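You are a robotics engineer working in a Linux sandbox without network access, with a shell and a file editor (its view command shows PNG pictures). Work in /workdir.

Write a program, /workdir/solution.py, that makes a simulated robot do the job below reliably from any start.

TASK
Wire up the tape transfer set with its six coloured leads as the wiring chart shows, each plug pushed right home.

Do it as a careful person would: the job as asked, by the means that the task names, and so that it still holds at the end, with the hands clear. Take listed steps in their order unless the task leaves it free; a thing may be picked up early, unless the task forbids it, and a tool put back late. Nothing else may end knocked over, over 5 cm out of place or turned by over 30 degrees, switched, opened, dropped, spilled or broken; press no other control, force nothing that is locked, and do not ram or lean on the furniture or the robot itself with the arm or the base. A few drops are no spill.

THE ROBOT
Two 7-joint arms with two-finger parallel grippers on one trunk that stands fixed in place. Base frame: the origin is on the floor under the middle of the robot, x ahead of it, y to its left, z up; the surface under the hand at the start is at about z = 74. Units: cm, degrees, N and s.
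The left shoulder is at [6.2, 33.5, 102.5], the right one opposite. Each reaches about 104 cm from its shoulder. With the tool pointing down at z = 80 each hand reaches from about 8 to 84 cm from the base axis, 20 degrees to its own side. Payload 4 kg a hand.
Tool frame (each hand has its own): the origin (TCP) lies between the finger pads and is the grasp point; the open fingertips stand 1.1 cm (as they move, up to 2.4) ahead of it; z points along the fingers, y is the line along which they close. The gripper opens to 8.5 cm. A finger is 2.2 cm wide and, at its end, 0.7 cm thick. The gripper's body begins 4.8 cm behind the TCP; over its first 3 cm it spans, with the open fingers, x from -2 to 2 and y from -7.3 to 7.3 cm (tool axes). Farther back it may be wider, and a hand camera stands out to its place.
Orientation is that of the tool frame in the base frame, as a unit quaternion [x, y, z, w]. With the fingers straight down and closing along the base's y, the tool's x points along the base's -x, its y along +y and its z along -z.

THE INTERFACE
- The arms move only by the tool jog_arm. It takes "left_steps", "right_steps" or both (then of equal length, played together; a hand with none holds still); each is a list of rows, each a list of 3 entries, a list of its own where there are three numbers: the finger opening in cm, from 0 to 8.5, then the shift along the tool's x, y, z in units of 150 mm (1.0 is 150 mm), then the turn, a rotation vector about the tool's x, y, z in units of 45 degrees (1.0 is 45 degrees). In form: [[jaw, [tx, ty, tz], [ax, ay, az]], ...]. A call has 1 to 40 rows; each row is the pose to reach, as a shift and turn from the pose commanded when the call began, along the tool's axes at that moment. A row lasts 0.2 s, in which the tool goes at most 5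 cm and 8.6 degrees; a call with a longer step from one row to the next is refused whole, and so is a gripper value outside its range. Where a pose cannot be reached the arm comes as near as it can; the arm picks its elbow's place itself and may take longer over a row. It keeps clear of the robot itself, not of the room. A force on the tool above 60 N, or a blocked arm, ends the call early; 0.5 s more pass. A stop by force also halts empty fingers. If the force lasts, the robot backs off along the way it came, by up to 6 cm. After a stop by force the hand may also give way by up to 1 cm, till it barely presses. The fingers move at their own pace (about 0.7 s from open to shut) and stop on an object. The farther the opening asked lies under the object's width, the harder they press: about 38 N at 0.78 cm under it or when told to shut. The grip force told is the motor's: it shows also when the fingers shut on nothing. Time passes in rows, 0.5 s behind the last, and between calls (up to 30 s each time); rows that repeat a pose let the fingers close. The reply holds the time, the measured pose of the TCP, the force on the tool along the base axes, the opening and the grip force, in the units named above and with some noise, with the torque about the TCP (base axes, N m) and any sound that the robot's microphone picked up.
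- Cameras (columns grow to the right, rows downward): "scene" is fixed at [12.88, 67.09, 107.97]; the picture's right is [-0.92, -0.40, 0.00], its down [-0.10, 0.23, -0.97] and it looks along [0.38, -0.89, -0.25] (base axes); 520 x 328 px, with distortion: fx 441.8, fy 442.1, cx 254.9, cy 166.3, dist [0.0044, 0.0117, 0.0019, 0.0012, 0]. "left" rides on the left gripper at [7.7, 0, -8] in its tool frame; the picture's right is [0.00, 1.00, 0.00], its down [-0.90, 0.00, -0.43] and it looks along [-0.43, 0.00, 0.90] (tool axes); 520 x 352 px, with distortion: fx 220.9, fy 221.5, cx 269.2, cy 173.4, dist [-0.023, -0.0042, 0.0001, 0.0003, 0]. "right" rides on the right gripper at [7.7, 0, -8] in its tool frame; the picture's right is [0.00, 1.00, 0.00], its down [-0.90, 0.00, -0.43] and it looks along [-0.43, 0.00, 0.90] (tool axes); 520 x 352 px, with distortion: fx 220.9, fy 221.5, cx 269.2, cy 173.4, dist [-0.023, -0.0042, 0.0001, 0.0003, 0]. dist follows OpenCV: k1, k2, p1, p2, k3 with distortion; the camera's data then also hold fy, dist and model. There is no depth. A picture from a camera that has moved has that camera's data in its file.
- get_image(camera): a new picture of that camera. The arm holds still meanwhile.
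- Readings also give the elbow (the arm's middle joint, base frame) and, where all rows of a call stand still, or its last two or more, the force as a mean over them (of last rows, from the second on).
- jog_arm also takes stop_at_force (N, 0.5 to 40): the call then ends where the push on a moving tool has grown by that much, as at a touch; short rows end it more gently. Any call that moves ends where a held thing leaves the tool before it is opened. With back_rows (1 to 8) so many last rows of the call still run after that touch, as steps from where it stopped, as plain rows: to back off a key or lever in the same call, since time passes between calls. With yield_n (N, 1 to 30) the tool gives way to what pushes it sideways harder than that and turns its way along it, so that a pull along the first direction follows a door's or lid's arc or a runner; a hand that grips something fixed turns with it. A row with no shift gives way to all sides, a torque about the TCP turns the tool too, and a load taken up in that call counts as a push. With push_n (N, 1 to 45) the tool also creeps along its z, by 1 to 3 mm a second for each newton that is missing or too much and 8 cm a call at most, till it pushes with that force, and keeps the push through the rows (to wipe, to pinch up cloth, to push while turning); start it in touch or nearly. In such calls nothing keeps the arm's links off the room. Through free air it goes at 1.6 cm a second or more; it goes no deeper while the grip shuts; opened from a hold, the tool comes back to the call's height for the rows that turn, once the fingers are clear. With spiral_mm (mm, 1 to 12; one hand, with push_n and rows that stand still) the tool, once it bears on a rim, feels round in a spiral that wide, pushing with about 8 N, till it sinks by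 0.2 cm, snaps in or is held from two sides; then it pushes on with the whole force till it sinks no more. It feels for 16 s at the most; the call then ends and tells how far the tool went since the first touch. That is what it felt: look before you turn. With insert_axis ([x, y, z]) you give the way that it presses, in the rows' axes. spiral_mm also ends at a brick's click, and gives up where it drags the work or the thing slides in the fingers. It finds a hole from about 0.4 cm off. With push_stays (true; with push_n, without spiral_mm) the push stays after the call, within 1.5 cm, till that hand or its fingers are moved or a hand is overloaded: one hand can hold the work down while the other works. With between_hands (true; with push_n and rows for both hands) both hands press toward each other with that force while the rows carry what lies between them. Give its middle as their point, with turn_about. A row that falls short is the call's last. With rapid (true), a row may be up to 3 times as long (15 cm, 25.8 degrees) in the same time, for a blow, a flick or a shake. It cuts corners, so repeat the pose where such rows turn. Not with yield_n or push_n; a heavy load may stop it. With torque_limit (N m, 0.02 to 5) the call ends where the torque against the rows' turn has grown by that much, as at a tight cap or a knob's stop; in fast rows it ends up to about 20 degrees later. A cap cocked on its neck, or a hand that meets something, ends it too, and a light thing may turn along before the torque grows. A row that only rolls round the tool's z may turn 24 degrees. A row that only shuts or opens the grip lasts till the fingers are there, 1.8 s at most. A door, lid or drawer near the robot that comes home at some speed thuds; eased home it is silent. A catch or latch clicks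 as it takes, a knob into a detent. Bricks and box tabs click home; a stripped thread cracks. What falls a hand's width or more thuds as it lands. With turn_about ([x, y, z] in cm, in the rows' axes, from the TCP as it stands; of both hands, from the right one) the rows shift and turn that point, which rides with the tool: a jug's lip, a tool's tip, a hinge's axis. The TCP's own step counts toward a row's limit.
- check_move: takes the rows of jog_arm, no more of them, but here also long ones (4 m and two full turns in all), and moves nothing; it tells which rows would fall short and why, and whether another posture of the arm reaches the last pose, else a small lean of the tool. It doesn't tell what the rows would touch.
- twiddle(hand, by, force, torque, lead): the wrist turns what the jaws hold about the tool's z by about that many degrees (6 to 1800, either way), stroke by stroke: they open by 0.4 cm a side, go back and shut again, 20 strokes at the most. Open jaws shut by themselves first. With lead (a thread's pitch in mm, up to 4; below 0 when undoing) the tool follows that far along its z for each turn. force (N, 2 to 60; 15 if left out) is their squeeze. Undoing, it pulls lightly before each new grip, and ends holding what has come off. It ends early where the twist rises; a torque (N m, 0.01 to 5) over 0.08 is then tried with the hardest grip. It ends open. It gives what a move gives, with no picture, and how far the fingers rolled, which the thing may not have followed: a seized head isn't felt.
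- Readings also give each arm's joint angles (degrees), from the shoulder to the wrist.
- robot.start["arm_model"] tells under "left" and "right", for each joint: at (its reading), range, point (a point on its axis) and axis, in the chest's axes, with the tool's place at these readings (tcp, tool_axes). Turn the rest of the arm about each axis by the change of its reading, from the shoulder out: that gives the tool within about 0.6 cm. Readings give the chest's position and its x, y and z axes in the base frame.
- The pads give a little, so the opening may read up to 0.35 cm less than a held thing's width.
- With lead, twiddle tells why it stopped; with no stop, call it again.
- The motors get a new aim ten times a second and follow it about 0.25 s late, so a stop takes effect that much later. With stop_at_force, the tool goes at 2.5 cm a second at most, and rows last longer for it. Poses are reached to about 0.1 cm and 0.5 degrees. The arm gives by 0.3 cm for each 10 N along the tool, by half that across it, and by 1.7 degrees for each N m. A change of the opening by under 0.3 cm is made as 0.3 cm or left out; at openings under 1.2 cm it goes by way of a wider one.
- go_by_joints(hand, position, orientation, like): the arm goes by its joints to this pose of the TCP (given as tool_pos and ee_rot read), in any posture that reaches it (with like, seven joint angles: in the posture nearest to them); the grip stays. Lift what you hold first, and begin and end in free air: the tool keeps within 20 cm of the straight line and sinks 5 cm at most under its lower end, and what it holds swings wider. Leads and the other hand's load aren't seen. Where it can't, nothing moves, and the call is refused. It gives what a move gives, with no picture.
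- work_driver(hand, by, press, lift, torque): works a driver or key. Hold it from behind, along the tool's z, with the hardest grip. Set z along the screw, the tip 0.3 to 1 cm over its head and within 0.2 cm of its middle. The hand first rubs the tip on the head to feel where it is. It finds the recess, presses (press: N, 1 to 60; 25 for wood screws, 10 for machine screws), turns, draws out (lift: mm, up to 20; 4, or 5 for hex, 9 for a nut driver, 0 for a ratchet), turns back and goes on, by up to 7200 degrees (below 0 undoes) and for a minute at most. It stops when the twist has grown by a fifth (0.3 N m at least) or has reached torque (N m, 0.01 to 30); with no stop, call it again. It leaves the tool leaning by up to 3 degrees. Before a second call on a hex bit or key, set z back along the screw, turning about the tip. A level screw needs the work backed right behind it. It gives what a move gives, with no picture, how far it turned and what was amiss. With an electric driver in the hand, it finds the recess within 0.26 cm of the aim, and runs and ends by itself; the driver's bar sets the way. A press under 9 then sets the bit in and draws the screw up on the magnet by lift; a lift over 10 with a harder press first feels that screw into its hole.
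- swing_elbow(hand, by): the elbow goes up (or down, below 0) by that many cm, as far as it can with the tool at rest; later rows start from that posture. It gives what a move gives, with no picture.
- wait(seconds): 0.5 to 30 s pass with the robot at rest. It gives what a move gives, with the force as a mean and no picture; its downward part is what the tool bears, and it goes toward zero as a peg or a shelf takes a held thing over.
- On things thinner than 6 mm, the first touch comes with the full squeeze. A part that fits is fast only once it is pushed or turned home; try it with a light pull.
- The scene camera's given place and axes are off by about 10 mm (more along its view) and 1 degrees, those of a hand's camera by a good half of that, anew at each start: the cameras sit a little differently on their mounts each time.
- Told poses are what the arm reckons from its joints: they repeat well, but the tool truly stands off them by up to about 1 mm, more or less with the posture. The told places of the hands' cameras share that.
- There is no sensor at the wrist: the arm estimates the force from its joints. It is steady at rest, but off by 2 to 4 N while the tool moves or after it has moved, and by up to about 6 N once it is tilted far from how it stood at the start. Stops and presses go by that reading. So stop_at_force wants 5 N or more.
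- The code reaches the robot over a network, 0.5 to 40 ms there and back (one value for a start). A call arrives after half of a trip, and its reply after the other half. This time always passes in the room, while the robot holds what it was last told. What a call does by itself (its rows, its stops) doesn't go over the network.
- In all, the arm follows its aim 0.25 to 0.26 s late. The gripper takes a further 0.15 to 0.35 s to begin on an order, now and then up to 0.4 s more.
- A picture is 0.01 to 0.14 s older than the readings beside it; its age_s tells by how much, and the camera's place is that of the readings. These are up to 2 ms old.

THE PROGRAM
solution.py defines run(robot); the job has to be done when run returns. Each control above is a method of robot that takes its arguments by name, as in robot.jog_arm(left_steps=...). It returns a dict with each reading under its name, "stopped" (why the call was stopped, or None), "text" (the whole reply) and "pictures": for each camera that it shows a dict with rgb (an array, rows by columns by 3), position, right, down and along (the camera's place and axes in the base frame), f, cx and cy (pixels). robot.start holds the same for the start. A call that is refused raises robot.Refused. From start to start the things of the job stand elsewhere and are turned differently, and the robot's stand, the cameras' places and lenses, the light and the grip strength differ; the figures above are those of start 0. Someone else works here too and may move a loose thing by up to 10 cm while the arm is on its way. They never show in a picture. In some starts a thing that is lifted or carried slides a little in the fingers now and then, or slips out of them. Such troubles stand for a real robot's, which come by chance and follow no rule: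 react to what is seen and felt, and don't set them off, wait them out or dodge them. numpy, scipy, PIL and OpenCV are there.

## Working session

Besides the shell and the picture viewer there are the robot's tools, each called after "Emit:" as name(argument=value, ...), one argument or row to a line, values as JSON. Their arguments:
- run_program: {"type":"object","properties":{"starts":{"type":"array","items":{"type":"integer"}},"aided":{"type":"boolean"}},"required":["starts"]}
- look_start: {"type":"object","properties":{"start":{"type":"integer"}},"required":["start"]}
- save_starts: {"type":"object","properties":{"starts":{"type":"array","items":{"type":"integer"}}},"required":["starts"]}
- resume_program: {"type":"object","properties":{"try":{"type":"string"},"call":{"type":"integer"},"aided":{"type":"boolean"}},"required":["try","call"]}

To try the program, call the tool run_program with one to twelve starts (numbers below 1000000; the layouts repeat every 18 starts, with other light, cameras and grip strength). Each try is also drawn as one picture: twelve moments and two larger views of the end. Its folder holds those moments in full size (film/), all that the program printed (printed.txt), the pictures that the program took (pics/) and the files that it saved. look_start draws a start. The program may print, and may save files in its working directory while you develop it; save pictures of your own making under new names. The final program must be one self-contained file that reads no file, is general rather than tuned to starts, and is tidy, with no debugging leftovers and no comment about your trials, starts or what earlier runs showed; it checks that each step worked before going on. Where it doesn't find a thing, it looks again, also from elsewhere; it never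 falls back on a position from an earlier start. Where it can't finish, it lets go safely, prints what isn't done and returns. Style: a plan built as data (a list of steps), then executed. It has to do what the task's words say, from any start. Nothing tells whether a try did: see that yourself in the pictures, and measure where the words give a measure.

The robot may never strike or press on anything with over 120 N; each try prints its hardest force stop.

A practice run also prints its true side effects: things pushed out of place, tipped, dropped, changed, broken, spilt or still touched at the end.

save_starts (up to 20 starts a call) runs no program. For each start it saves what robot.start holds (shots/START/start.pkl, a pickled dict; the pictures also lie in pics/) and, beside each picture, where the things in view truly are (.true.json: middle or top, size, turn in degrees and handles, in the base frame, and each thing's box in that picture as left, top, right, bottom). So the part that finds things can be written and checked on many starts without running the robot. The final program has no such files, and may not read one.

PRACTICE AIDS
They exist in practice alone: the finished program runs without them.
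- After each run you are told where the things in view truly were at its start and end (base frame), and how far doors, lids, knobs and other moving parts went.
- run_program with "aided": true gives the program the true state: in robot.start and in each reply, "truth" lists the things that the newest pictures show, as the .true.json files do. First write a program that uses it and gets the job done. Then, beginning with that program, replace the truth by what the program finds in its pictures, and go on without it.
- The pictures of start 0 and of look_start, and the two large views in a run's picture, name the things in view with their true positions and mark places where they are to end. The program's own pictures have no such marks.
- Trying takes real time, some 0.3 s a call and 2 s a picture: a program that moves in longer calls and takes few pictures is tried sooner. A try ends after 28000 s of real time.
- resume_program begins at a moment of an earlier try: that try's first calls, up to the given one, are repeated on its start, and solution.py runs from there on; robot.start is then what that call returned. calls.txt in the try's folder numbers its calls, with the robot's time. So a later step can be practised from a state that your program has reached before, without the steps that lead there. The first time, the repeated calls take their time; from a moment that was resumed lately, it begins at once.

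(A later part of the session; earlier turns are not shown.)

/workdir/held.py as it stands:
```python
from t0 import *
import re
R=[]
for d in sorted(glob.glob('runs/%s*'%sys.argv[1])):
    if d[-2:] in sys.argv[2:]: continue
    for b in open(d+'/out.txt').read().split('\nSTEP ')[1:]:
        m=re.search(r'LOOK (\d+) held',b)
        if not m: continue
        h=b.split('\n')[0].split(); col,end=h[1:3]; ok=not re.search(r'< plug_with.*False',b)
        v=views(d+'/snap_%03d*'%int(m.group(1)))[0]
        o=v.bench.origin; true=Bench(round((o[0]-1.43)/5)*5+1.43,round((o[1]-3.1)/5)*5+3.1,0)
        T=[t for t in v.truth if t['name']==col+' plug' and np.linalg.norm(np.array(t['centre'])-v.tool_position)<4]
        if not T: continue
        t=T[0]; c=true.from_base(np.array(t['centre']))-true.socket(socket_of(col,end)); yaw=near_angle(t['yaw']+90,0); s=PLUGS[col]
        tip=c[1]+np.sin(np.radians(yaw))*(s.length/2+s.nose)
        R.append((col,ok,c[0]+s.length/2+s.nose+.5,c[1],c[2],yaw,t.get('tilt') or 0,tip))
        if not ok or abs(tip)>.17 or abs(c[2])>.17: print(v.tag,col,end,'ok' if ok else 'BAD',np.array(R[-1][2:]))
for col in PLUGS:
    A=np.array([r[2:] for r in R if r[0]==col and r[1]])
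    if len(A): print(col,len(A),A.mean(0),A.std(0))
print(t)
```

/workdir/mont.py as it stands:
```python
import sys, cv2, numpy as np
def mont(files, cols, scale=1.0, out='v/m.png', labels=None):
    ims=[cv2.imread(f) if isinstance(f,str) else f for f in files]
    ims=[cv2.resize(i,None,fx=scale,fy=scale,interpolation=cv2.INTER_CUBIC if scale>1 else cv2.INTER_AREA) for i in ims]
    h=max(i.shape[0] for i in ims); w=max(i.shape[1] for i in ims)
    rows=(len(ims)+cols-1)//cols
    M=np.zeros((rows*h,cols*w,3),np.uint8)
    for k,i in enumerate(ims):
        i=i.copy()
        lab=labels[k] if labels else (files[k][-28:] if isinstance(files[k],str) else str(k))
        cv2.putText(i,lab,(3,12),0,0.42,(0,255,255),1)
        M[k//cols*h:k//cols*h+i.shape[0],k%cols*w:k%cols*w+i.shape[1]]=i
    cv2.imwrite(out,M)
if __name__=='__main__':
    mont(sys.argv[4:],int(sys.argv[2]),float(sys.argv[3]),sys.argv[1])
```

```bash
cd /workdir && cat src/d_arm.py src/e_survey.py dev.py; cat sum.sh tshow.py
```

```text
# ---------------------------------------------------------------- moving

def between(poses, step, turn):
    """The poses along straight lines through the given ones, without the first."""
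    path = []
    for start, end in zip(poses, poses[1:]):
        way = end - start
        count = max(1, int(np.ceil(max(np.linalg.norm(way[:3]) / step, np.linalg.norm(way[3:]) / turn))))
        path += [start + way * (k + 1) / count for k in range(count)]
    return path


@lru_cache(maxsize=None)
def gripper_hull(opening):
    """Points on the outside of the gripper, its camera and the wrist, in the tool frame."""
    points = [corner for part in ATTACHMENTS for corner in grid(*part).reshape(-1, 3)]
    for back in np.r_[OUTLINE[:, 0], 2.3, np.arange(4.2, 8.7, 0.45), 13.0, 20.0]:
        depth, width, share = (np.interp(back, OUTLINE[:, 0], column) for column in OUTLINE[:, 1:].T)
        width += share * opening
        corner = 1.0 if back < 10 else 0.72
        rim = [(0, 1), (0, -1), (1, 0), (-1, 0)] + list(corner * grid([-1, 1], [-1, 1]).reshape(-1, 2))
        points += [(a * depth, b * width, FINGER_REACH - back) for a, b in rim]
    return np.array(points)


def hits(pose, opening, plugged=(), margin=0.3):
    """Whether the hand would touch one of the boxes, or a plug in one of the given sockets."""
    x, y, z = (gripper_hull(opening) @ tool_axes(*pose[3:]).T + pose[:3]).T
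    blocks = [(0.0, box.right - 1, box.left + 1, TABLE + box.height) for box in BOXES.values()]
    blocks += [(-5.0, SOCKETS[name].y - 1.5, SOCKETS[name].y + 1.5, TABLE + SOCKET_HEIGHT + 0.6)
               for name in plugged]
    return any(((x > front - margin) & (y > right) & (y < left) & (z < top + margin)).any()
               for front, right, left, top in blocks)


class Arm:
    """One arm, commanded by poses of the bench frame."""

    def __init__(self, robot, bench, hand):
        self.robot, self.bench, self.hand, self.side = robot, bench, hand, SIDE[hand]
        self.shoulder = SHOULDER * [1, self.side, 1]
        self.reply = robot.start
        self.mount = np.zeros(6)
        self.opening = min(self.width(), 8.5)
        self.aim = self.tool()
        self.heading = 0.0  # the last one ordered; those of poses count on from it, past half a turn
        self.parked = False

    def tool(self):
        """The measured place and axes of the tool in the base frame."""
        return (np.array(self.reply[self.hand + "_tool_pos"]),
                Rotation.from_quat(self.reply[self.hand + "_ee_rot"]).as_matrix())

    def width(self):
        return self.reply[self.hand + "_width"]

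    def force(self):
        return np.array(self.reply[self.hand + "_force"]) @ self.bench.axes

    def heard(self, sound):
        return any(sound in line for line in self.reply["text"].splitlines() if "heard" in line)

    def wrap(self, yaw):
        """The heading within the range that this wrist turns through."""
        return near_angle(yaw, 115 * self.side)

    def in_bench(self, tool):
        yaw, pitch, roll = tool_angles(self.bench.axes.T @ tool[1])
        return np.r_[self.bench.from_base(tool[0]), near_angle(yaw, self.heading), pitch, roll]

    def in_base(self, pose):
        return self.bench.to_base(pose[:3]), self.bench.axes @ tool_axes(*pose[3:])

    def commanded(self):
        return self.in_bench(self.aim)

    def measured(self):
        return self.in_bench(self.tool())

    def bearing(self, point):
        """The heading from the shoulder to a point."""
        way = np.asarray(point)[:2] - self.bench.from_base(self.shoulder)[:2]
        return np.degrees(np.arctan2(way[1], way[0]))

    def easy_yaw(self, point):
        """The heading nearest to straight ahead that leaves the wrist some room to turn."""
        return self.side * max(0.0, self.side * self.bearing(point) - 10)

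    def reaches(self, pose):
        position, axes = self.in_base(pose)
        wrist = position - WRIST_BACK * axes[:, 2] - self.shoulder
        return (ARM_SPAN[0] < np.linalg.norm(wrist) < ARM_SPAN[1] and np.hypot(*wrist[:2]) > 12
                and self.side * (pose[3] - self.bearing(pose)) > -40)

    def eased(self, pose):
        """The pose, leaned just so far that the wrist is neither too near nor too far for the arm."""
        position, axes = self.in_base(pose)
        way = position - self.shoulder
        span = np.linalg.norm(way - WRIST_BACK * axes[:, 2])
        wanted = np.clip(span, ARM_SPAN[0] - 1, ARM_SPAN[1] + 1)
        if span == wanted:
            return pose
        hinge = np.sign(wanted - span) * np.array([-way[1], way[0], 0.0]) / np.hypot(*way[:2])
        leans = Rotation.from_rotvec(np.outer(np.arange(0, 40, 0.25), hinge), degrees=True)
        spans = np.linalg.norm(way - WRIST_BACK * leans.apply(axes[:, 2]), axis=1)
        leaned = self.in_bench((position, leans[np.abs(spans - wanted).argmin()].as_matrix() @ axes))
        return np.r_[pose[:3], near_angle(leaned[3], pose[3]), leaned[4:]]

    def path(self, ways, step, turn):
        """The poses that lead from the first of the ways through the others, eased where need be."""
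        return between([ways[0], *map(self.eased, between(ways, step, turn))], step + 0.01, turn + 0.01)

    def move(self, *poses, opening=None, step=4.0, turn=7.5, hold=1, **options):
        """Goes through the poses in straight lines. False if it was stopped or fell short."""
        if opening is not None:
            self.opening = opening
        path = self.path([self.commanded(), *(poses or [self.commanded()])], step, turn)
        path += path[-1:] * hold
        self.parked = False
        for first in range(0, len(path), 20):
            origin, axes = self.aim
            aims = [self.in_base(pose) for pose in path[first:first + 20]]
            self.heading = path[first + len(aims) - 1][3]
            rows = [[self.opening, list((position - origin) @ axes / 15),
                     list(Rotation.from_matrix(axes.T @ frame).as_rotvec(degrees=True) / 45)]
                    for position, frame in aims]
            self.reply = self.robot.jog_arm(**{self.hand + "_steps": rows}, **options)
            self.aim = aims[-1]
            miss = self.measured() - self.commanded()
            if (self.reply["stopped"] or np.abs(miss[3:]).max() > 8
                    or np.linalg.norm(miss[:3]) > 0.6 + 0.1 * np.linalg.norm(self.force())):
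                self.aim = self.tool()
                return False
        return True

    def settle(self, pose):
        """Trims the pose in free air until the readings agree with it."""
        for _ in range(3):
            miss = self.measured() - pose
            if np.abs(miss[:3]).max() < 0.055 and np.abs(miss[3:]).max() < 0.4:
                break
            self.aim = self.tool()
            self.move(pose, step=1.0, hold=1)

    def travel(self, pose, opening=None, plugged=()):
        """Goes to a pose, as high on the way as the boxes demand."""
        start = self.commanded()
        widest = max(self.width(), opening or 0.0)
        for height in (83.0, 86.0, 90.0, 94.0, 99.0):
            ways = [np.r_[end[:2], max(end[2], height), end[3:]] for end in (start, pose)]
            path = self.path(ways, 2.0, 8.0)[:-1]
            if not any(hits(way, widest, plugged, 0.0) for way in path):
                break
        return self.move(*ways, pose, opening=opening)

    def park(self):
        """Takes the empty hand high up to its own side, in a posture with room in every joint."""
        if self.parked:
            return
        if self.commanded()[2] < 99:
            self.move(shifted(self.commanded(), z=100 - self.commanded()[2]))
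        position, axes = np.array([38.0, 43.0 * self.side, 107.0]), tool_axes(35.0 * self.side)
        try:
            self.reply = self.robot.go_by_joints(
                hand=self.hand, position=list(position), like=[-17, 15, 0, 90, 0, 75, 160],
                orientation=list(Rotation.from_matrix(axes).as_quat()))
            self.aim, self.heading = self.tool(), 35.0 * self.side
        except self.robot.Refused:
            self.move(np.r_[self.bench.from_base(position), 35.0 * self.side, 0.0, 0.0])
        self.parked = True

    def look(self):
        picture = self.robot.get_image(camera=self.hand)["pictures"][self.hand]
        return View(picture, self.hand, self.tool(), self.width(), self.mount)


# ---------------------------------------------------------------- finding the sockets

# Camera places as (x, y, z, yaw, pitch). Those for finding the row are in the base frame.
ROW_LOOKS = [{"left": (36, 10, 110, 0, 15), "right": (36, -15, 110, 0, 15)},
             {"left": (42, 22, 112, 0, 12), "right": (42, -28, 112, 0, 12)},
             {"left": (30, 0, 108, 0, 22), "right": (30, -5, 108, 0, 22)}]
FAR_LOOKS = {"left": [(-29, -6, 100, 20, -10), (-21, 0, 99, 10, 20), (-21, -28, 99, 15, 24)],
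             "right": [(-27, -58, 101, -20, -14), (-21, -48, 99, -10, 20), (-21, -16, 99, -20, 24)]}
NEAR_LOOKS = {"left": [(-11, -3, 96, 0, 10), (-17, -14, 91, 0, 25), (-12, -26, 96, 0, 15)],
              "right": [(-15, -54, 96, -10, 20), (-17, -42, 92, 0, 25), (-11, -17, 96, 0, 10)]}


def camera_pose(x, y, z, yaw, pitch):
    return pose_of((x, y, z), yaw, pitch, at=CAMERA)


def views_from(arm, places):
    poses = [camera_pose(*place) for place in places]
    return [arm.look() for pose in poses if arm.reaches(pose) and arm.travel(pose, opening=0.0)]


def calibrate(bench, arms, views):
    """Fits the sockets' places and the cameras' mounts. False if the pictures don't bear it out."""
    mounts = {hand: arm.mount for hand, arm in arms.items()}
    tips = [find_fingertip([view for view in views if view.hand == hand]) for hand in arms]
    for search in (2.5, 0.8, 0.4):
        sightings = [(view, find_sockets(view, bench, search)) for view in views]
        if None in tips or not any(pixels for _, pixels in sightings):
            return False
        miss = adjust(bench, mounts, sightings, tips)
    found = [{name for view, pixels in sightings if view.hand == hand for name in pixels} for hand in arms]
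    return (miss < 0.5 and min(map(len, found)) >= 5 and len(set.union(*found)) >= 11
            and all(np.degrees(np.linalg.norm(mount[3:])) < 4 for mount in mounts.values()))


def survey(bench, arms, row_looks):
    """Finds the row of sockets from high up, then measures it from afar and from close by."""
    bench.place(0.0, 0.0, 0.0)
    rows, views = [], []
    for arm in arms.values():
        arm.mount[:] = 0
        rows += [find_row(view) for view in views_from(arm, [row_looks[arm.hand]])]
        arm.park()
    if not rows or max(rows)[0] < 2.0:
        return False
    bench.place(*max(rows)[1:])
    for looks in (FAR_LOOKS, NEAR_LOOKS):
        for arm in arms.values():
            views += views_from(arm, looks[arm.hand])
            arm.park()
        if not calibrate(bench, arms, views):
            return False
    return True


# ================= development harness
import sys, os, pickle, time, traceback
np.set_printoptions(precision=2, suppress=True, linewidth=220)
CAP = 2300
DEV = dict(n=0, truth={}, t0=time.time())
LOG = open('out.txt', 'w', buffering=1)
def log(*a): print(*a, file=LOG)
def _truth(r):
    T = r.get('truth')
    if T: DEV['last_truth'] = T
_move = Arm.move
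def move(self, *poses, **kw):
    ok = _move(self, *poses, **kw); r = self.reply
    w = self.eased(poses[-1]) if poses else self.commanded()
    ex = [l for l in r['text'].split('\n') if not l.startswith(('left', 'right', 'chest', 'time_s'))]
    log('   ', self.hand[0], sys._getframe(1).f_code.co_name, '' if ok else 'FAIL', w, 'e', (self.measured()-w), 'F', self.force().round(1), 'w', self.width(),
        'q', np.round(r[self.hand+'_joint angles']).astype(int) if not ok else '', ' '.join(ex), 't', r['time_s'])
    return ok
Arm.move = move
_park = Arm.park
def park(self):
    was = self.parked; _park(self); r = self.reply
    if not was: log('   ', self.hand[0], 'parked', self.measured(), np.round(r[self.hand+'_joint angles']).astype(int), r['stopped'] or '', 't', r['time_s'])
Arm.park = park
def look(self):
    r = self.robot.get_image(camera=self.hand); _truth(r)
    v = View(r['pictures'][self.hand], self.hand, self.tool(), self.width(), self.mount)
    f = sys._getframe(1); name = DEV.get('tag') or f.f_code.co_name
    pickle.dump(dict(picture=v.picture, hand=self.hand, tool=self.tool(), opening=self.width(), mount=self.mount.copy(),
                     bench=(*self.bench.origin[:2], self.bench.yaw), socket_y=dict(self.bench.socket_y), truth=r.get('truth'), t=self.reply['time_s']), open('snap_%03d_%s.pkl' % (DEV['n'], name), 'wb'))
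    log('  LOOK', DEV['n'], name); DEV['n'] += 1
    return v
Arm.look = look
def short(x):
    if isinstance(x, (list, tuple)) and not hasattr(x, '_fields'): return '[' + ', '.join(short(y) for y in x[:5]) + ']'
    if isinstance(x, Sight): return short(x.plug)
    if hasattr(x, '_fields'): return type(x).__name__ + '(' + ', '.join(short(y) for y in x) + ')'
    if isinstance(x, (float, np.floating)): return '%.2f' % x
    if isinstance(x, np.ndarray): return str(x) if x.size < 9 else 'arr%s' % (x.shape,)
    if isinstance(x, Arm): return x.hand
    if isinstance(x, (str, int, bool, np.bool_, type(None))): return str(x)
    if isinstance(x, View): return 'view'
    return '.'
def traced(f):
    def g(*a, **k):
        r = f(*a, **k); log(' ', f.__name__, short(a), '->', short(r)); return r
    return g
for _n in ('find_row', 'adjust', 'find_fingertip', 'calibrate', 'find_plugs', 'fit_plug', 'socket_offset'):
    if _n in globals(): globals()[_n] = traced(globals()[_n])
def method(cls, name, pre=False):
    f = getattr(cls, name)
    def g(self, *a, **k):
        if pre: log('>>', name, short(a))
        r = f(self, *a, **k); log(' <' if pre else '  ', name, short(a), '->', short(r)); return r
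    g.__name__ = name; setattr(cls, name, g)
for _n in ('locate', 'shift', 'rake', 'plug_with', 'tug'): method(Job, _n, True)
for _n in ('loose_plugs', 'carrying_grip', 'cord_grip', 'laying_pose', 'hover', 'take', 'push_home', 'shows_plug'): method(Job, _n)
method(TableMap, 'hindrance')
_push = Job.push_home
def push_home(self, arm, *a):
    DEV['tag'] = 'held'; arm.look(); DEV['tag'] = None
    return _push(self, arm, *a)
Job.push_home = push_home
def _step(s):
    def g(job, n, *a):
        DEV['job'] = job
        t = max(x.reply['time_s'] for x in job.arms.values()); assert t < CAP, 'cap'; log('\nSTEP', s.action.__name__, *a, 'n=%d' % n, 't', t)
        r = s.action(job, n, *a); log('DONE' if r else 'AGAIN', s.action.__name__, *a, n, 'took %.0f' % (max(x.reply['time_s'] for x in job.arms.values()) - t)); return r
    g.__name__ = s.action.__name__
    return s._replace(action=g)
PLAN[:] = [_step(s) for s in PLAN]
_run = run
def run(robot):
    try: _run(robot)
    except Exception: log(traceback.format_exc()); print('CRASH', traceback.format_exc()[-300:])
    log('real', time.time() - DEV['t0'])
#!/bin/bash
# sum.sh RUN 'regex' [width] : the log of the steps whose header matches
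awk -v p="$2" '/^STEP/{on=($0~p)} on' runs/$1/out.txt | grep -v "^    [lr] \(travel\|settle\|shut\|let_go\|park\|take\|push_home\)  \|parked\|^$\|>> locate\|>> shift\|>> rake\|>> plug_with\|LOOK.*held\|plugging_grip.*None" | sed 's/  */ /g; s/\[ /[/g; s/; the commanded pose is now the measured one//' | awk '/LOOK/{printf "L%s ",$2; next} {print}' | cut -c1-${3:-170}
# tshow.py RUN 'step regex' ... : the close look of each attempt
from t0 import *
import re
ims=[];lab=[]
for run,pat in zip(sys.argv[1::2],sys.argv[2::2]):
    for b in open('runs/%s/out.txt'%run).read().split('\nSTEP ')[1:]:
        h=b.split('\n')[0]
        if not re.search(pat,h): continue
        m=re.search(r'< locate .*-> Plug\(\w+, \[\s*(\S+)\s+(\S+)\s*\], (\S+), (\S+)\)',b)
        if not m: continue
        x,y,yaw,sc=map(float,m.groups()); s=b[:m.start()]
        k=max(s.rfind('%.2f'%x+' '),s.rfind(m.group(1)+' ')); n=re.findall(r'LOOK (\d+)',s[:k] if k>0 else s)[-1]
        v=views('runs/%s/snap_%03d*'%(run,int(n)))[0]
        def draw(im,px,m):
            cv2.circle(im,px((x,y)),3,(255,0,255),-1)
            t=re.search(r'laying_pose.*-> \[\s*(\S+)\s+(\S+)',b)
            if t: cv2.arrowedLine(im,px((x,y)),px((float(t.group(1)),float(t.group(2)))),(0,0,0),1)
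        im=show(v,(x,y),(12,13),1,draw=draw); ims.append(im[:,:im.shape[1]//2]); lab.append(run[-2:]+' '+' '.join(h.split()[1:-2])+' L'+n)
mont(ims,6,1,'v/m.png',lab)
```

```bash
cd /workdir && ./sum.sh 017_start208 'plug_in grey right' 190 | head -90; python held.py 017_start208 2>&1 | tail -20 | cut -c1-200
```

```text
STEP plug_in grey right n=0 t 934.5
L113  loose_plugs [., grey, right] -> [Plug(grey, [-19.72 -61.4 ], -100.82, 0.60)]
L114  loose_plugs [., grey, right] -> [Plug(grey, [-19.54 -60.84], -101.98, 0.80)]
 < locate [0, grey, right] -> Plug(grey, [-19.54 -60.84], -101.98, 0.80)
 hindrance [Plug(grey, [-19.54 -60.84], -101.98, 0.80)] -> nothing
L115  hover [Grip(right, [-19.28 -59.6 76.64 -101.98 24. 0. ], 3.00, 2.00), Plug(grey, [-19.54 -60.84], -101.98, 0.80)] -> Grip(right, [-19.4 -60.39 76.64 -102.71 24. 0. ], 3.00, 2.00)
 take [Grip(right, [-19.4 -60.39 76.64 -102.71 24. 0. ], 3.00, 2.00)] -> True
 r plug_with [-4.53 -40.6 82.37 0. 24. 0. ] e [-0.02 -0.07 -0.1 -0.21 0.13 -0.31] F [-0.2 1.2 0.9] w 2.0 q t 968.5
 r plug_with [-4.03 -40.6 80.17 0. 24. 0. ] e [0.04 -0.03 -0.12 -0.1 0.13 -0.34] F [-0.2 -0.1 1.2] w 2.0 q t 969.8
 push_home [right, [-3.53 -40.6 80.17 0. 24. 0. ], 0.90] -> False
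 r plug_with [-4.53 -40.6 80.17 0. 24. 0. ] e [-0.05 0.02 0.09 0.2 0.01 -0.05] F [1.3 1.2 0.6] w 2.0 q t 983.2
 r plug_with [-19.4 -60.39 78.69 -102.71 24. 0. ] e [-0.04 -0.02 0.02 -0.06 -0.24 -0.22] F [-0.3 0.8 1.2] w 2.0 q t 991.8
 r lay_down [-19.4 -60.39 76.79 -102.71 24. 0. ] e [-0.06 -0. 0.05 0.04 -0.34 -0.17] F [-0.1 1.1 1.5] w 2.0 q t 993.2
 < plug_with [Grip(right, [-19.4 -60.39 76.64 -102.71 24. 0. ], 3.00, 2.00), grey, right] -> False
AGAIN plug_in grey right 0 took 63
STEP plug_in grey right n=1 t 1091.0
L125  loose_plugs [., grey, right] -> [Plug(grey, [-20.48 -58.33], -67.70, 0.80)]
L126  loose_plugs [., grey, right] -> [Plug(grey, [-20.29 -58.6 ], -68.32, 0.93)]
 < locate [1, grey, right] -> Plug(grey, [-20.29 -58.6 ], -68.32, 0.93)
 hindrance [Plug(grey, [-20.29 -58.6 ], -68.32, 0.93)] -> nothing
L127  hover [Grip(right, [-20.76 -57.42 76.64 -68.32 24. 0. ], 3.00, 2.00), Plug(grey, [-20.29 -58.6 ], -68.32, 0.93)] -> Grip(right, [-20.78 -57.49 76.64 -68.18 24. 0. ], 3.00, 2.00)
 take [Grip(right, [-20.78 -57.49 76.64 -68.18 24. 0. ], 3.00, 2.00)] -> True
 r plug_with [-4.53 -40.6 82.34 0. 24. 0. ] e [-0.05 -0.03 0.1 0.02 0.24 0.22] F [-0.2 0.2 0.5] w 2.0 q t 1116.2
 r plug_with [-4.03 -40.6 80.14 0. 24. 0. ] e [-0.05 -0.07 0.08 0.02 0.24 0.22] F [0. 0.9 1.4] w 2.0 q t 1117.5
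 push_home [right, [-3.53 -40.6 80.14 0. 24. 0. ], 0.90] -> False
 r plug_with [-4.53 -40.6 80.14 0. 24. 0. ] e [-0.02 0. 0.1 0.09 -0.23 -0.02] F [0.4 0.9 0.7] w 2.0 q t 1135.6
 r plug_with [-20.78 -57.49 78.69 -68.18 24. 0. ] e [-0.1 -0.02 0.19 0.1 -0.02 -0.25] F [-0.4 2.9 1.7] w 2.0 q t 1142.7
 r lay_down [-20.78 -57.49 76.79 -68.18 24. 0. ] e [-0.04 -0. 0.19 0.1 -0.02 -0.25] F [0.3 1.7 1.2] w 2.0 q t 1144.1
 < plug_with [Grip(right, [-20.78 -57.49 76.64 -68.18 24. 0. ], 3.00, 2.00), grey, right] -> False
AGAIN plug_in grey right 1 took 57
STEP plug_in grey right n=2 t 1148.3
L129  loose_plugs [., grey, right] -> [Plug(grey, [-20.81 -58.48], -59.94, 0.79)]
L130  loose_plugs [., grey, right] -> [Plug(grey, [-20.68 -58.52], -61.78, 0.79)]
 < locate [2, grey, right] -> Plug(grey, [-20.68 -58.52], -61.78, 0.79)
 hindrance [Plug(grey, [-20.68 -58.52], -61.78, 0.79)] -> nothing
 hindrance [Plug(grey, [-20.68 -58.52], -61.78, 0.79)] -> nothing
 carrying_grip [Plug(grey, [-20.68 -58.52], -61.78, 0.79), right, 0.00] -> Grip(right, [-20.82 -58.25 76.4 -61.78 0. 0. ], 3.00, 2.00)
 cord_grip [., grey, right, arr(40, 2), arr(40,)] -> Grip(right, [-22.54 -54.87 76.4 -65.78 0. 0. ], 1.50, 0.45)
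 laying_pose [Plug(grey, [-20.68 -58.52], -61.78, 0.79), Grip(right, [-20.82 -58.25 76.4 -61.78 0. 0. ], 3.00, 2.00), [-20.68 -58.52]] -> [-17.07 -57.22 76.4 -76.78 0. 0. ]
L131  hover [Grip(right, [-20.82 -58.25 76.4 -61.78 0. 0. ], 3.00, 2.00), Plug(grey, [-20.68 -58.52], -61.78, 0.79)] -> Grip(right, [-20.85 -58.28 76.4 -62.37 0. 0. ], 3.00, 2.00)
 take [Grip(right, [-20.85 -58.28 76.4 -62.37 0. 0. ], 3.00, 2.00)] -> False
 < shift [Plug(grey, [-20.68 -58.52], -61.78, 0.79), [-20.68 -58.52], 2] -> None
AGAIN plug_in grey right 2 took 24
STEP plug_in grey right n=3 t 1172.8
L132  loose_plugs [., grey, right] -> [Plug(grey, [-20.84 -58.55], -60.10, 0.76)]
L133  loose_plugs [., grey, right] -> [Plug(grey, [-20.75 -58.53], -62.58, 0.78)]
 < locate [3, grey, right] -> Plug(grey, [-20.75 -58.53], -62.58, 0.78)
 hindrance [Plug(grey, [-20.75 -58.53], -62.58, 0.78)] -> nothing
L134  hover [Grip(right, [-21.34 -57.39 76.64 -62.58 24. 0. ], 3.00, 2.00), Plug(grey, [-20.75 -58.53], -62.58, 0.78)] -> Grip(right, [-21.19 -57.7 76.64 -63.95 24. 0. ], 3.00, 2.00)
 take [Grip(right, [-21.19 -57.7 76.64 -63.95 24. 0. ], 3.00, 2.00)] -> True
 r plug_with [-4.53 -40.6 82.39 0. 24. 0. ] e [0.12 -0.16 0.07 -0.3 0.13 -0.18] F [-0.7 1.8 1.4] w 2.15 q t 1199.5
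 r plug_with [-4.03 -40.6 80.19 0. 24. 0. ] e [0.04 -0.12 0.02 -0.3 0.01 -0.18] F [-0.9 0.9 1.8] w 2.15 q t 1200.8
 push_home [right, [-3.53 -40.6 80.19 0. 24. 0. ], 0.90] -> False
 r plug_with [-4.53 -40.6 80.19 0. 24. 0. ] e [0.04 -0.01 0.04 0.22 0.24 0.06] F [0. 1.7 0.4] w 2.0 q t 1221.1
 r plug_with [-21.19 -57.7 78.69 -63.95 24. 0. ] e [-0.03 0.07 -0.03 0.08 -0.03 -0.04] F [0.1 1.3 1.6] w 2.0 q t 1228.0
 r lay_down [-21.19 -57.7 76.79 -63.95 24. 0. ] e [-0.05 -0. -0.01 0.08 -0.03 -0.04] F [-0.2 1.9 1.2] w 2.0 q t 1229.4
 < plug_with [Grip(right, [-21.19 -57.7 76.64 -63.95 24. 0. ], 3.00, 2.00), grey, right] -> False
AGAIN plug_in grey right 3 took 61
STEP plug_in grey right n=4 t 1233.6
L136  loose_plugs [., grey, right] -> [Plug(grey, [-20.96 -58.6 ], -59.14, 0.72)]
L137  loose_plugs [., grey, right] -> [Plug(grey, [-20.94 -58.52], -61.68, 0.83)]
 < locate [4, grey, right] -> Plug(grey, [-20.94 -58.52], -61.68, 0.83)
 hindrance [Plug(grey, [-20.94 -58.52], -61.68, 0.83)] -> nothing
L138  hover [Grip(right, [-21.55 -57.4 76.64 -61.68 24. 0. ], 3.00, 2.00), Plug(grey, [-20.94 -58.52], -61.68, 0.83)] -> Grip(right, [-21.51 -57.44 76.64 -61.8 24. 0. ], 3.00, 2.00)
 take [Grip(right, [-21.51 -57.44 76.64 -61.8 24. 0. ], 3.00, 2.00)] -> True
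 r plug_with [-4.53 -40.6 82.34 0. 24. 0. ] e [0.08 0.01 -0.04 0.09 0.01 -0.02] F [-1.4 1.5 0.4] w 2.15 q t 1259.1
 r plug_with [-4.03 -40.6 80.14 0. 24. 0. ] e [0.03 -0.02 0.01 0.09 -0.1 -0.02] F [-0.3 1.2 1.4] w 2.15 q t 1260.4
 push_home [right, [-3.53 -40.6 80.14 0. 24. 0. ], 0.90] -> False
 r plug_with [-4.53 -40.6 80.14 0. 24. 0. ] e [0.03 0.04 0. 0.09 -0.1 -0.02] F [-0.5 1.5 1.5] w 2.0 q t 1279.3
 r plug_with [-21.51 -57.44 78.69 -61.8 24. 0. ] e [-0. 0.01 -0.03 0.26 0.03 0.05] F [-0.7 1.6 1.4] w 2.0 q t 1286.2
 r lay_down [-21.51 -57.44 76.79 -61.8 24. 0. ] e [-0.01 0.01 -0.02 0.26 0.03 0.05] F [-0.9 1.2 2.1] w 2.0 q t 1287.6
 < plug_with [Grip(right, [-21.51 -57.44 76.64 -61.8 24. 0. ], 3.00, 2.00), grey, right] -> False
AGAIN plug_in grey right 4 took 58
STEP plug_in grey right n=5 t 1291.8
L140  loose_plugs [., grey, right] -> [Plug(grey, [-21.62 -57.96], -54.96, 0.73)]
L141  loose_plugs [., grey, right] -> [Plug(grey, [-21.54 -57.87], -58.37, 0.87)]
 < locate [5, grey, right] -> Plug(grey, [-21.54 -57.87], -58.37, 0.87)
 hindrance [Plug(grey, [-21.54 -57.87], -58.37, 0.87)] -> nothing
 hindrance [Plug(grey, [-21.54 -57.87], -58.37, 0.87)] -> nothing
 carrying_grip [Plug(grey, [-21.54 -57.87], -58.37, 0.87), right, 0.00] -> Grip(right, [-21.69 -57.61 76.4 -58.37 0. 0. ], 3.00, 2.00)
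 cord_grip [., grey, right, arr(40, 2), arr(40,)] -> Grip(right, [-24.65 -52.17 76.4 -66.37 0. 0. ], 1.50, 0.45)
 laying_pose [Plug(grey, [-21.54 -57.87], -58.37, 0.87), Grip(right, [-21.69 -57.61 76.4 -58.37 0. 0. ], 3.00, 2.00), [-21.54 -57.87]] -> [-23.93 -56.57 76.4 -103.37 0. 0. ]
L142  hover [Grip(right, [-21.69 -57.61 76.4 -58.37 0. 0. ], 3.00, 2.00), Plug(grey, [-21.54 -57.87], -58.37, 0.87)] -> Grip(right, [-21.67 -57.74 76.4 -58.48 0. 0. ], 3.00, 2.00)
 take [Grip(right, [-21.67 -57.74 76.4 -58.48 0. 0. ], 3.00, 2.00)] -> False
 < shift [Plug(grey, [-21.54 -57.87], -58.37, 0.87), [-21.54 -57.87], 5] -> None
AGAIN plug_in grey right 5 took 23
STEP plug_in grey right n=6 t 1314.4
L143  loose_plugs [., grey, right] -> [Plug(grey, [-21.64 -57.94], -56.60, 0.76)]
L144  loose_plugs [., grey, right] -> [Plug(grey, [-21.56 -57.94], -59.63, 0.84)]
 < locate [6, grey, right] -> Plug(grey, [-21.56 -57.94], -59.63, 0.84)
208_056_held white left BAD [-0.43 -0.    0.    0.   90.   -0.  ]
208_116_held grey right BAD [-0.88  0.1   0.   -1.   90.    0.06]
208_128_held grey right BAD [-0.38  0.1   0.5   0.   70.    0.1 ]
208_135_held grey right BAD [-0.78  0.1   0.7  -4.   71.   -0.06]
208_139_held grey right BAD [-0.48  0.1   0.6  -3.   72.   -0.02]
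yellow 2 [-0.33 -0.    0.05  0.   90.   -0.  ] [0.   0.   0.05 0.   0.   0.  ]
white 2 [-0.48  0.05  0.   -2.   90.5  -0.03] [0.15 0.05 0.   1.   0.5  0.09]
red 2 [-0.28  0.05  0.    0.   90.    0.05] [0.05 0.05 0.   0.   0.   0.05]
green 2 [ 0.02  0.1   0.05  0.   90.    0.1 ] [0.   0.   0.05 0.   0.   0.  ]
grey 1 [-0.28  0.    0.    0.   91.    0.  ] [0. 0. 0. 0. 0. 0.]
blue 1 [-0.28  0.    0.1   0.   90.    0.  ] [0. 0. 0. 0. 0. 0.]
{'name': 'grey plug', 'centre': [63.2, -22.4, 78.6], 'size': [2.0, 1.1, 4.6], 'yaw': -93.0, 'tilt': 72, 'foot_top_z': [77.2, 80.0]}
```

```bash
cd /workdir && python tshow.py 017_start208 'plug_in grey right n=[0-6] |confirm grey right n=[018] ' 017_start209 'plug_in grey left n=[0-4] ' && echo ok
```

```text
ok
```

View /workdir/v/m.png

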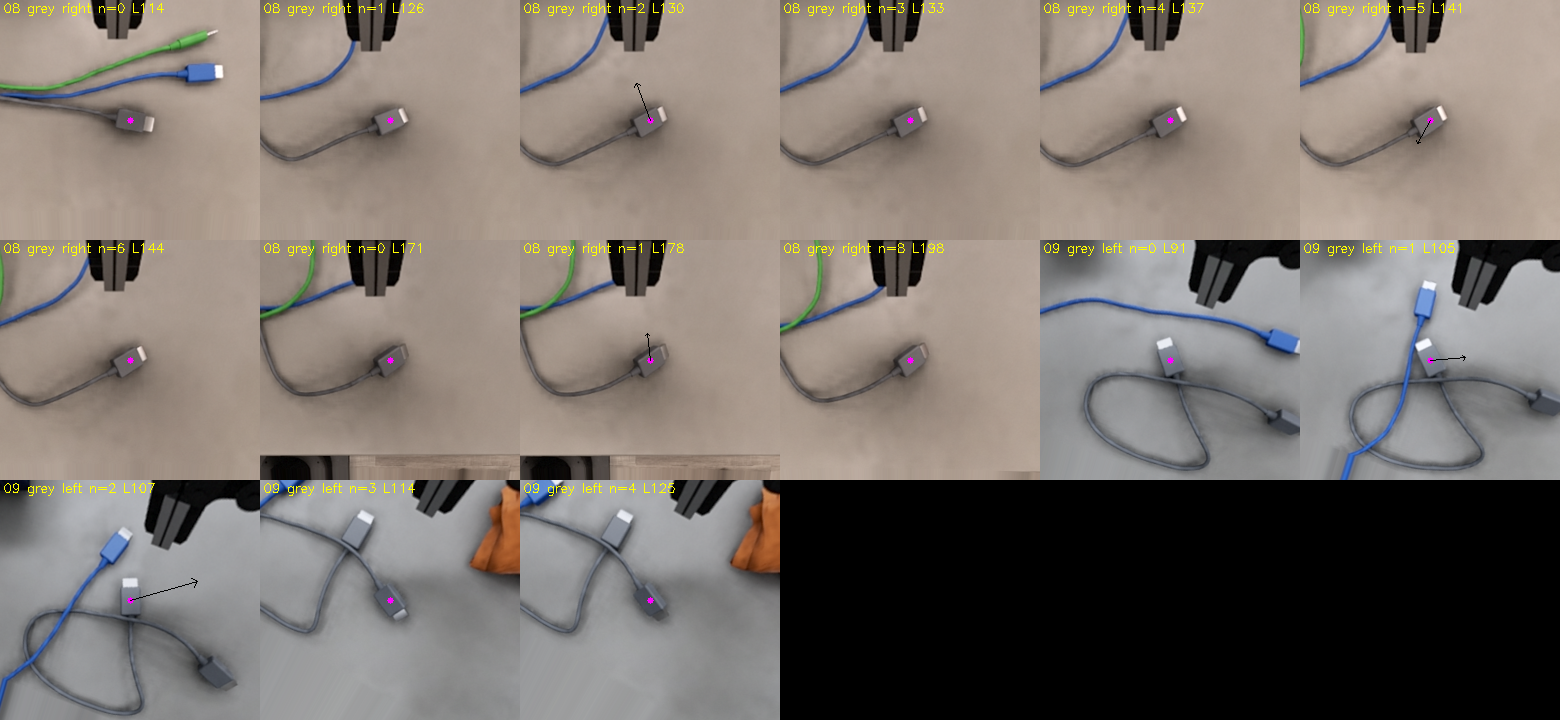

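```bash
cd /workdir && cat held.py t0.py; awk '/^STEP/{on=($0~/plug_in grey right n=0/)} on' runs/017_start208/out.txt | grep "push_home\|shut\|take" | cut -c1-170 | head -30
```

```text
from t0 import *
import re
R=[]
for d in sorted(glob.glob('runs/%s*'%sys.argv[1])):
    if d[-2:] in sys.argv[2:]: continue
    for b in open(d+'/out.txt').read().split('\nSTEP ')[1:]:
        m=re.search(r'LOOK (\d+) held',b)
        if not m: continue
        h=b.split('\n')[0].split(); col,end=h[1:3]; ok=not re.search(r'< plug_with.*False',b)
        v=views(d+'/snap_%03d*'%int(m.group(1)))[0]
        o=v.bench.origin; true=Bench(round((o[0]-1.43)/5)*5+1.43,round((o[1]-3.1)/5)*5+3.1,0)
        T=[t for t in v.truth if t['name']==col+' plug' and np.linalg.norm(np.array(t['centre'])-v.tool_position)<4]
        if not T: continue
        t=T[0]; c=true.from_base(np.array(t['centre']))-true.socket(socket_of(col,end)); yaw=near_angle(t['yaw']+90,0); s=PLUGS[col]
        tip=c[1]+np.sin(np.radians(yaw))*(s.length/2+s.nose)
        R.append((col,ok,c[0]+s.length/2+s.nose+.5,c[1],c[2],yaw,t.get('tilt') or 0,tip))
        if not ok or abs(tip)>.17 or abs(c[2])>.17: print(v.tag,col,end,'ok' if ok else 'BAD',np.array(R[-1][2:]))
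for col in PLUGS:
    A=np.array([r[2:] for r in R if r[0]==col and r[1]])
    if len(A): print(col,len(A),A.mean(0),A.std(0))
print(t)
import sys,glob,pickle,time
exec(''.join(open(f).read() for f in sorted(glob.glob('src/*.py'))))
np.set_printoptions(precision=2,suppress=True,linewidth=200)
from mont import mont
def load(f):
    r=pickle.load(open(f,'rb')); v=View(r['picture'],r['hand'],r['tool'],r['opening'],r['mount']); v.bench=Bench(*r['bench']); v.bench.socket_y=r['socket_y']
    v.truth=r['truth']; v.file=f; v.name=f.split('/')[-1][9:-4]; v.tag=f.split('start')[-1].replace('/snap','')[:-4]; return v
def views(pat): return [load(f) for f in sorted(glob.glob(pat))]
def bgr(rgb): return np.clip(rgb[...,::-1],0,255).astype(np.uint8).copy()
def true_plugs(v,col):
    return [(v.bench.from_base(np.array(t['centre'])),t['yaw']+90-v.bench.yaw,t.get('tilt')) for t in v.truth or [] if t['name']==col+' plug']
PAL=dict(yellow=(0,220,255),white=(255,255,255),red=(0,0,255),green=(0,200,0),grey=(255,0,255),blue=(255,100,0))
def show(v,centre,half=(7,12),scale=2,m=None,draw=None):
    m=m or TableMap(v,v.bench)
    P=grid(centre[0]+np.arange(half[0],-half[0],-.1/scale),centre[1]+np.arange(half[1],-half[1],-.1/scale),[74.5])[:,:,0]
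    im=bgr(255*(v.colours(v.bench.to_base(P))/255)**.8)
    L=np.clip(sum(m.at(m.levels[c],P[...,:2])[...,None]*PAL[c] for c in PAL)+40*(1-m.at(m.seen,P[...,:2]))[...,None],0,255).astype(np.uint8)
    px=lambda p:(int((centre[1]+half[1]-p[1])*10*scale),int((centre[0]+half[0]-p[0])*10*scale))
    if draw: draw(im,px,m)
    return np.hstack([im,L])
    r take  [ -19.4   -60.39   78.14 -102.71   24.      0.  ] e [-0.    0.02 -0.07  0.13 -0.25 -0.1 ] F [-0.5  2.1  1. ] w 3.0 q   t 951.4
    r take  [ -19.4   -60.39   77.19 -102.71   24.      0.  ] e [-0.04 -0.02 -0.03 -0.39  0.21  0.23] F [-0.4  1.6  0.8] w 3.0 q   t 953.4
    r take  [ -19.4   -60.39   76.44 -102.71   24.      0.  ] e [ 0.05 -0.01  0.15 -0.39  0.21  0.23] F [-0.4  1.7  4.4] w 3.0 q   t 954.7
    r take  [ -19.4   -60.39   76.69 -102.71   24.      0.  ] e [-0.02 -0.01  0.02 -0.32  0.23  0.22] F [0.1 1.9 0.1] w 3.0 q   t 955.6
    r shut  [ -19.4   -60.39   76.69 -102.71   24.      0.  ] e [-0.02 -0.01  0.03 -0.32  0.23  0.22] F [-0.2  1.7  0.4] w 2.6 q   t 957.0
    r shut  [ -19.4   -60.39   76.69 -102.71   24.      0.  ] e [-0.02 -0.01  0.02 -0.32  0.23  0.22] F [0.2 1.7 0.4] w 2.2 q   t 958.3
    r shut  [ -19.4   -60.39   76.69 -102.71   24.      0.  ] e [-0.02 -0.01  0.03 -0.32  0.23  0.22] F [0.1 1.8 0.6] w 2.0 q   t 960.0
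   take [Grip(right, [ -19.4   -60.39   76.64 -102.71   24.      0.  ], 3.00, 2.00)] -> True
    r push_home  [ -3.43 -40.6   80.17   0.    24.     0.  ] e [-0.02  0.01 -0.02 -0.11 -0.1   0.14] F [-1.   0.4  1.1] w 2.0 q   t 972.0
    r push_home  [ -3.18 -40.57  80.16   0.08  24.07  -0.1 ] e [-0.06 -0.03 -0.01 -0.19 -0.17  0.23] F [-1.   1.1  0.7] w 2.0 q   t 973.1
    r push_home  [ -2.93 -40.53  80.15   0.16  24.14  -0.19] e [-0.07 -0.04  0.   -0.27 -0.24  0.33] F [-1.3  0.7  0.7] w 2.0 q   t 974.3
    r push_home  [ -2.68 -40.49  80.13   0.24  24.21  -0.29] e [-0.06  0.01 -0.05 -0.06 -0.19  0.13] F [-0.8  0.7  1. ] w 2.0 q   t 975.4
    r push_home  [ -2.43 -40.46  80.12   0.11  24.2   -0.17] e [-0.19 -0.08  0.04  0.15 -0.19 -0.12] F [-3.9 -0.1  3.2] w 2.0 q   t 976.5
    r push_home  [ -2.18 -40.45  80.18  -0.07  24.19   0.03] e [-0.25 -0.14 -0.01 -0.35 -0.54  0.28] F [-6.4 -0.4  3.3] w 2.0 q   t 977.6
    r push_home  [ -1.93 -40.45  80.24   0.22  24.43  -0.19] e [-0.47 -0.16 -0.07 -0.16 -0.67  0.05] F [-9.6 -0.8  2.8] w 2.0 q   t 978.7
    r push_home  [ -1.68 -40.46  80.28   0.18  24.6   -0.09] e [-0.58 -0.13 -0.09 -0.23 -0.94 -0.02] F [-11.1  -1.3   4.1] w 2.0 q   t 979.8
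    r push_home  [ -1.43 -40.49  80.36   0.21  24.84  -0.02] e [-0.64 -0.13 -0.19 -0.15 -1.3  -0.12] F [-9.9 -1.   1.9] w 2.0 q   t 980.9
   push_home [right, [ -3.53 -40.6   80.17   0.    24.     0.  ], 0.90] -> False
```

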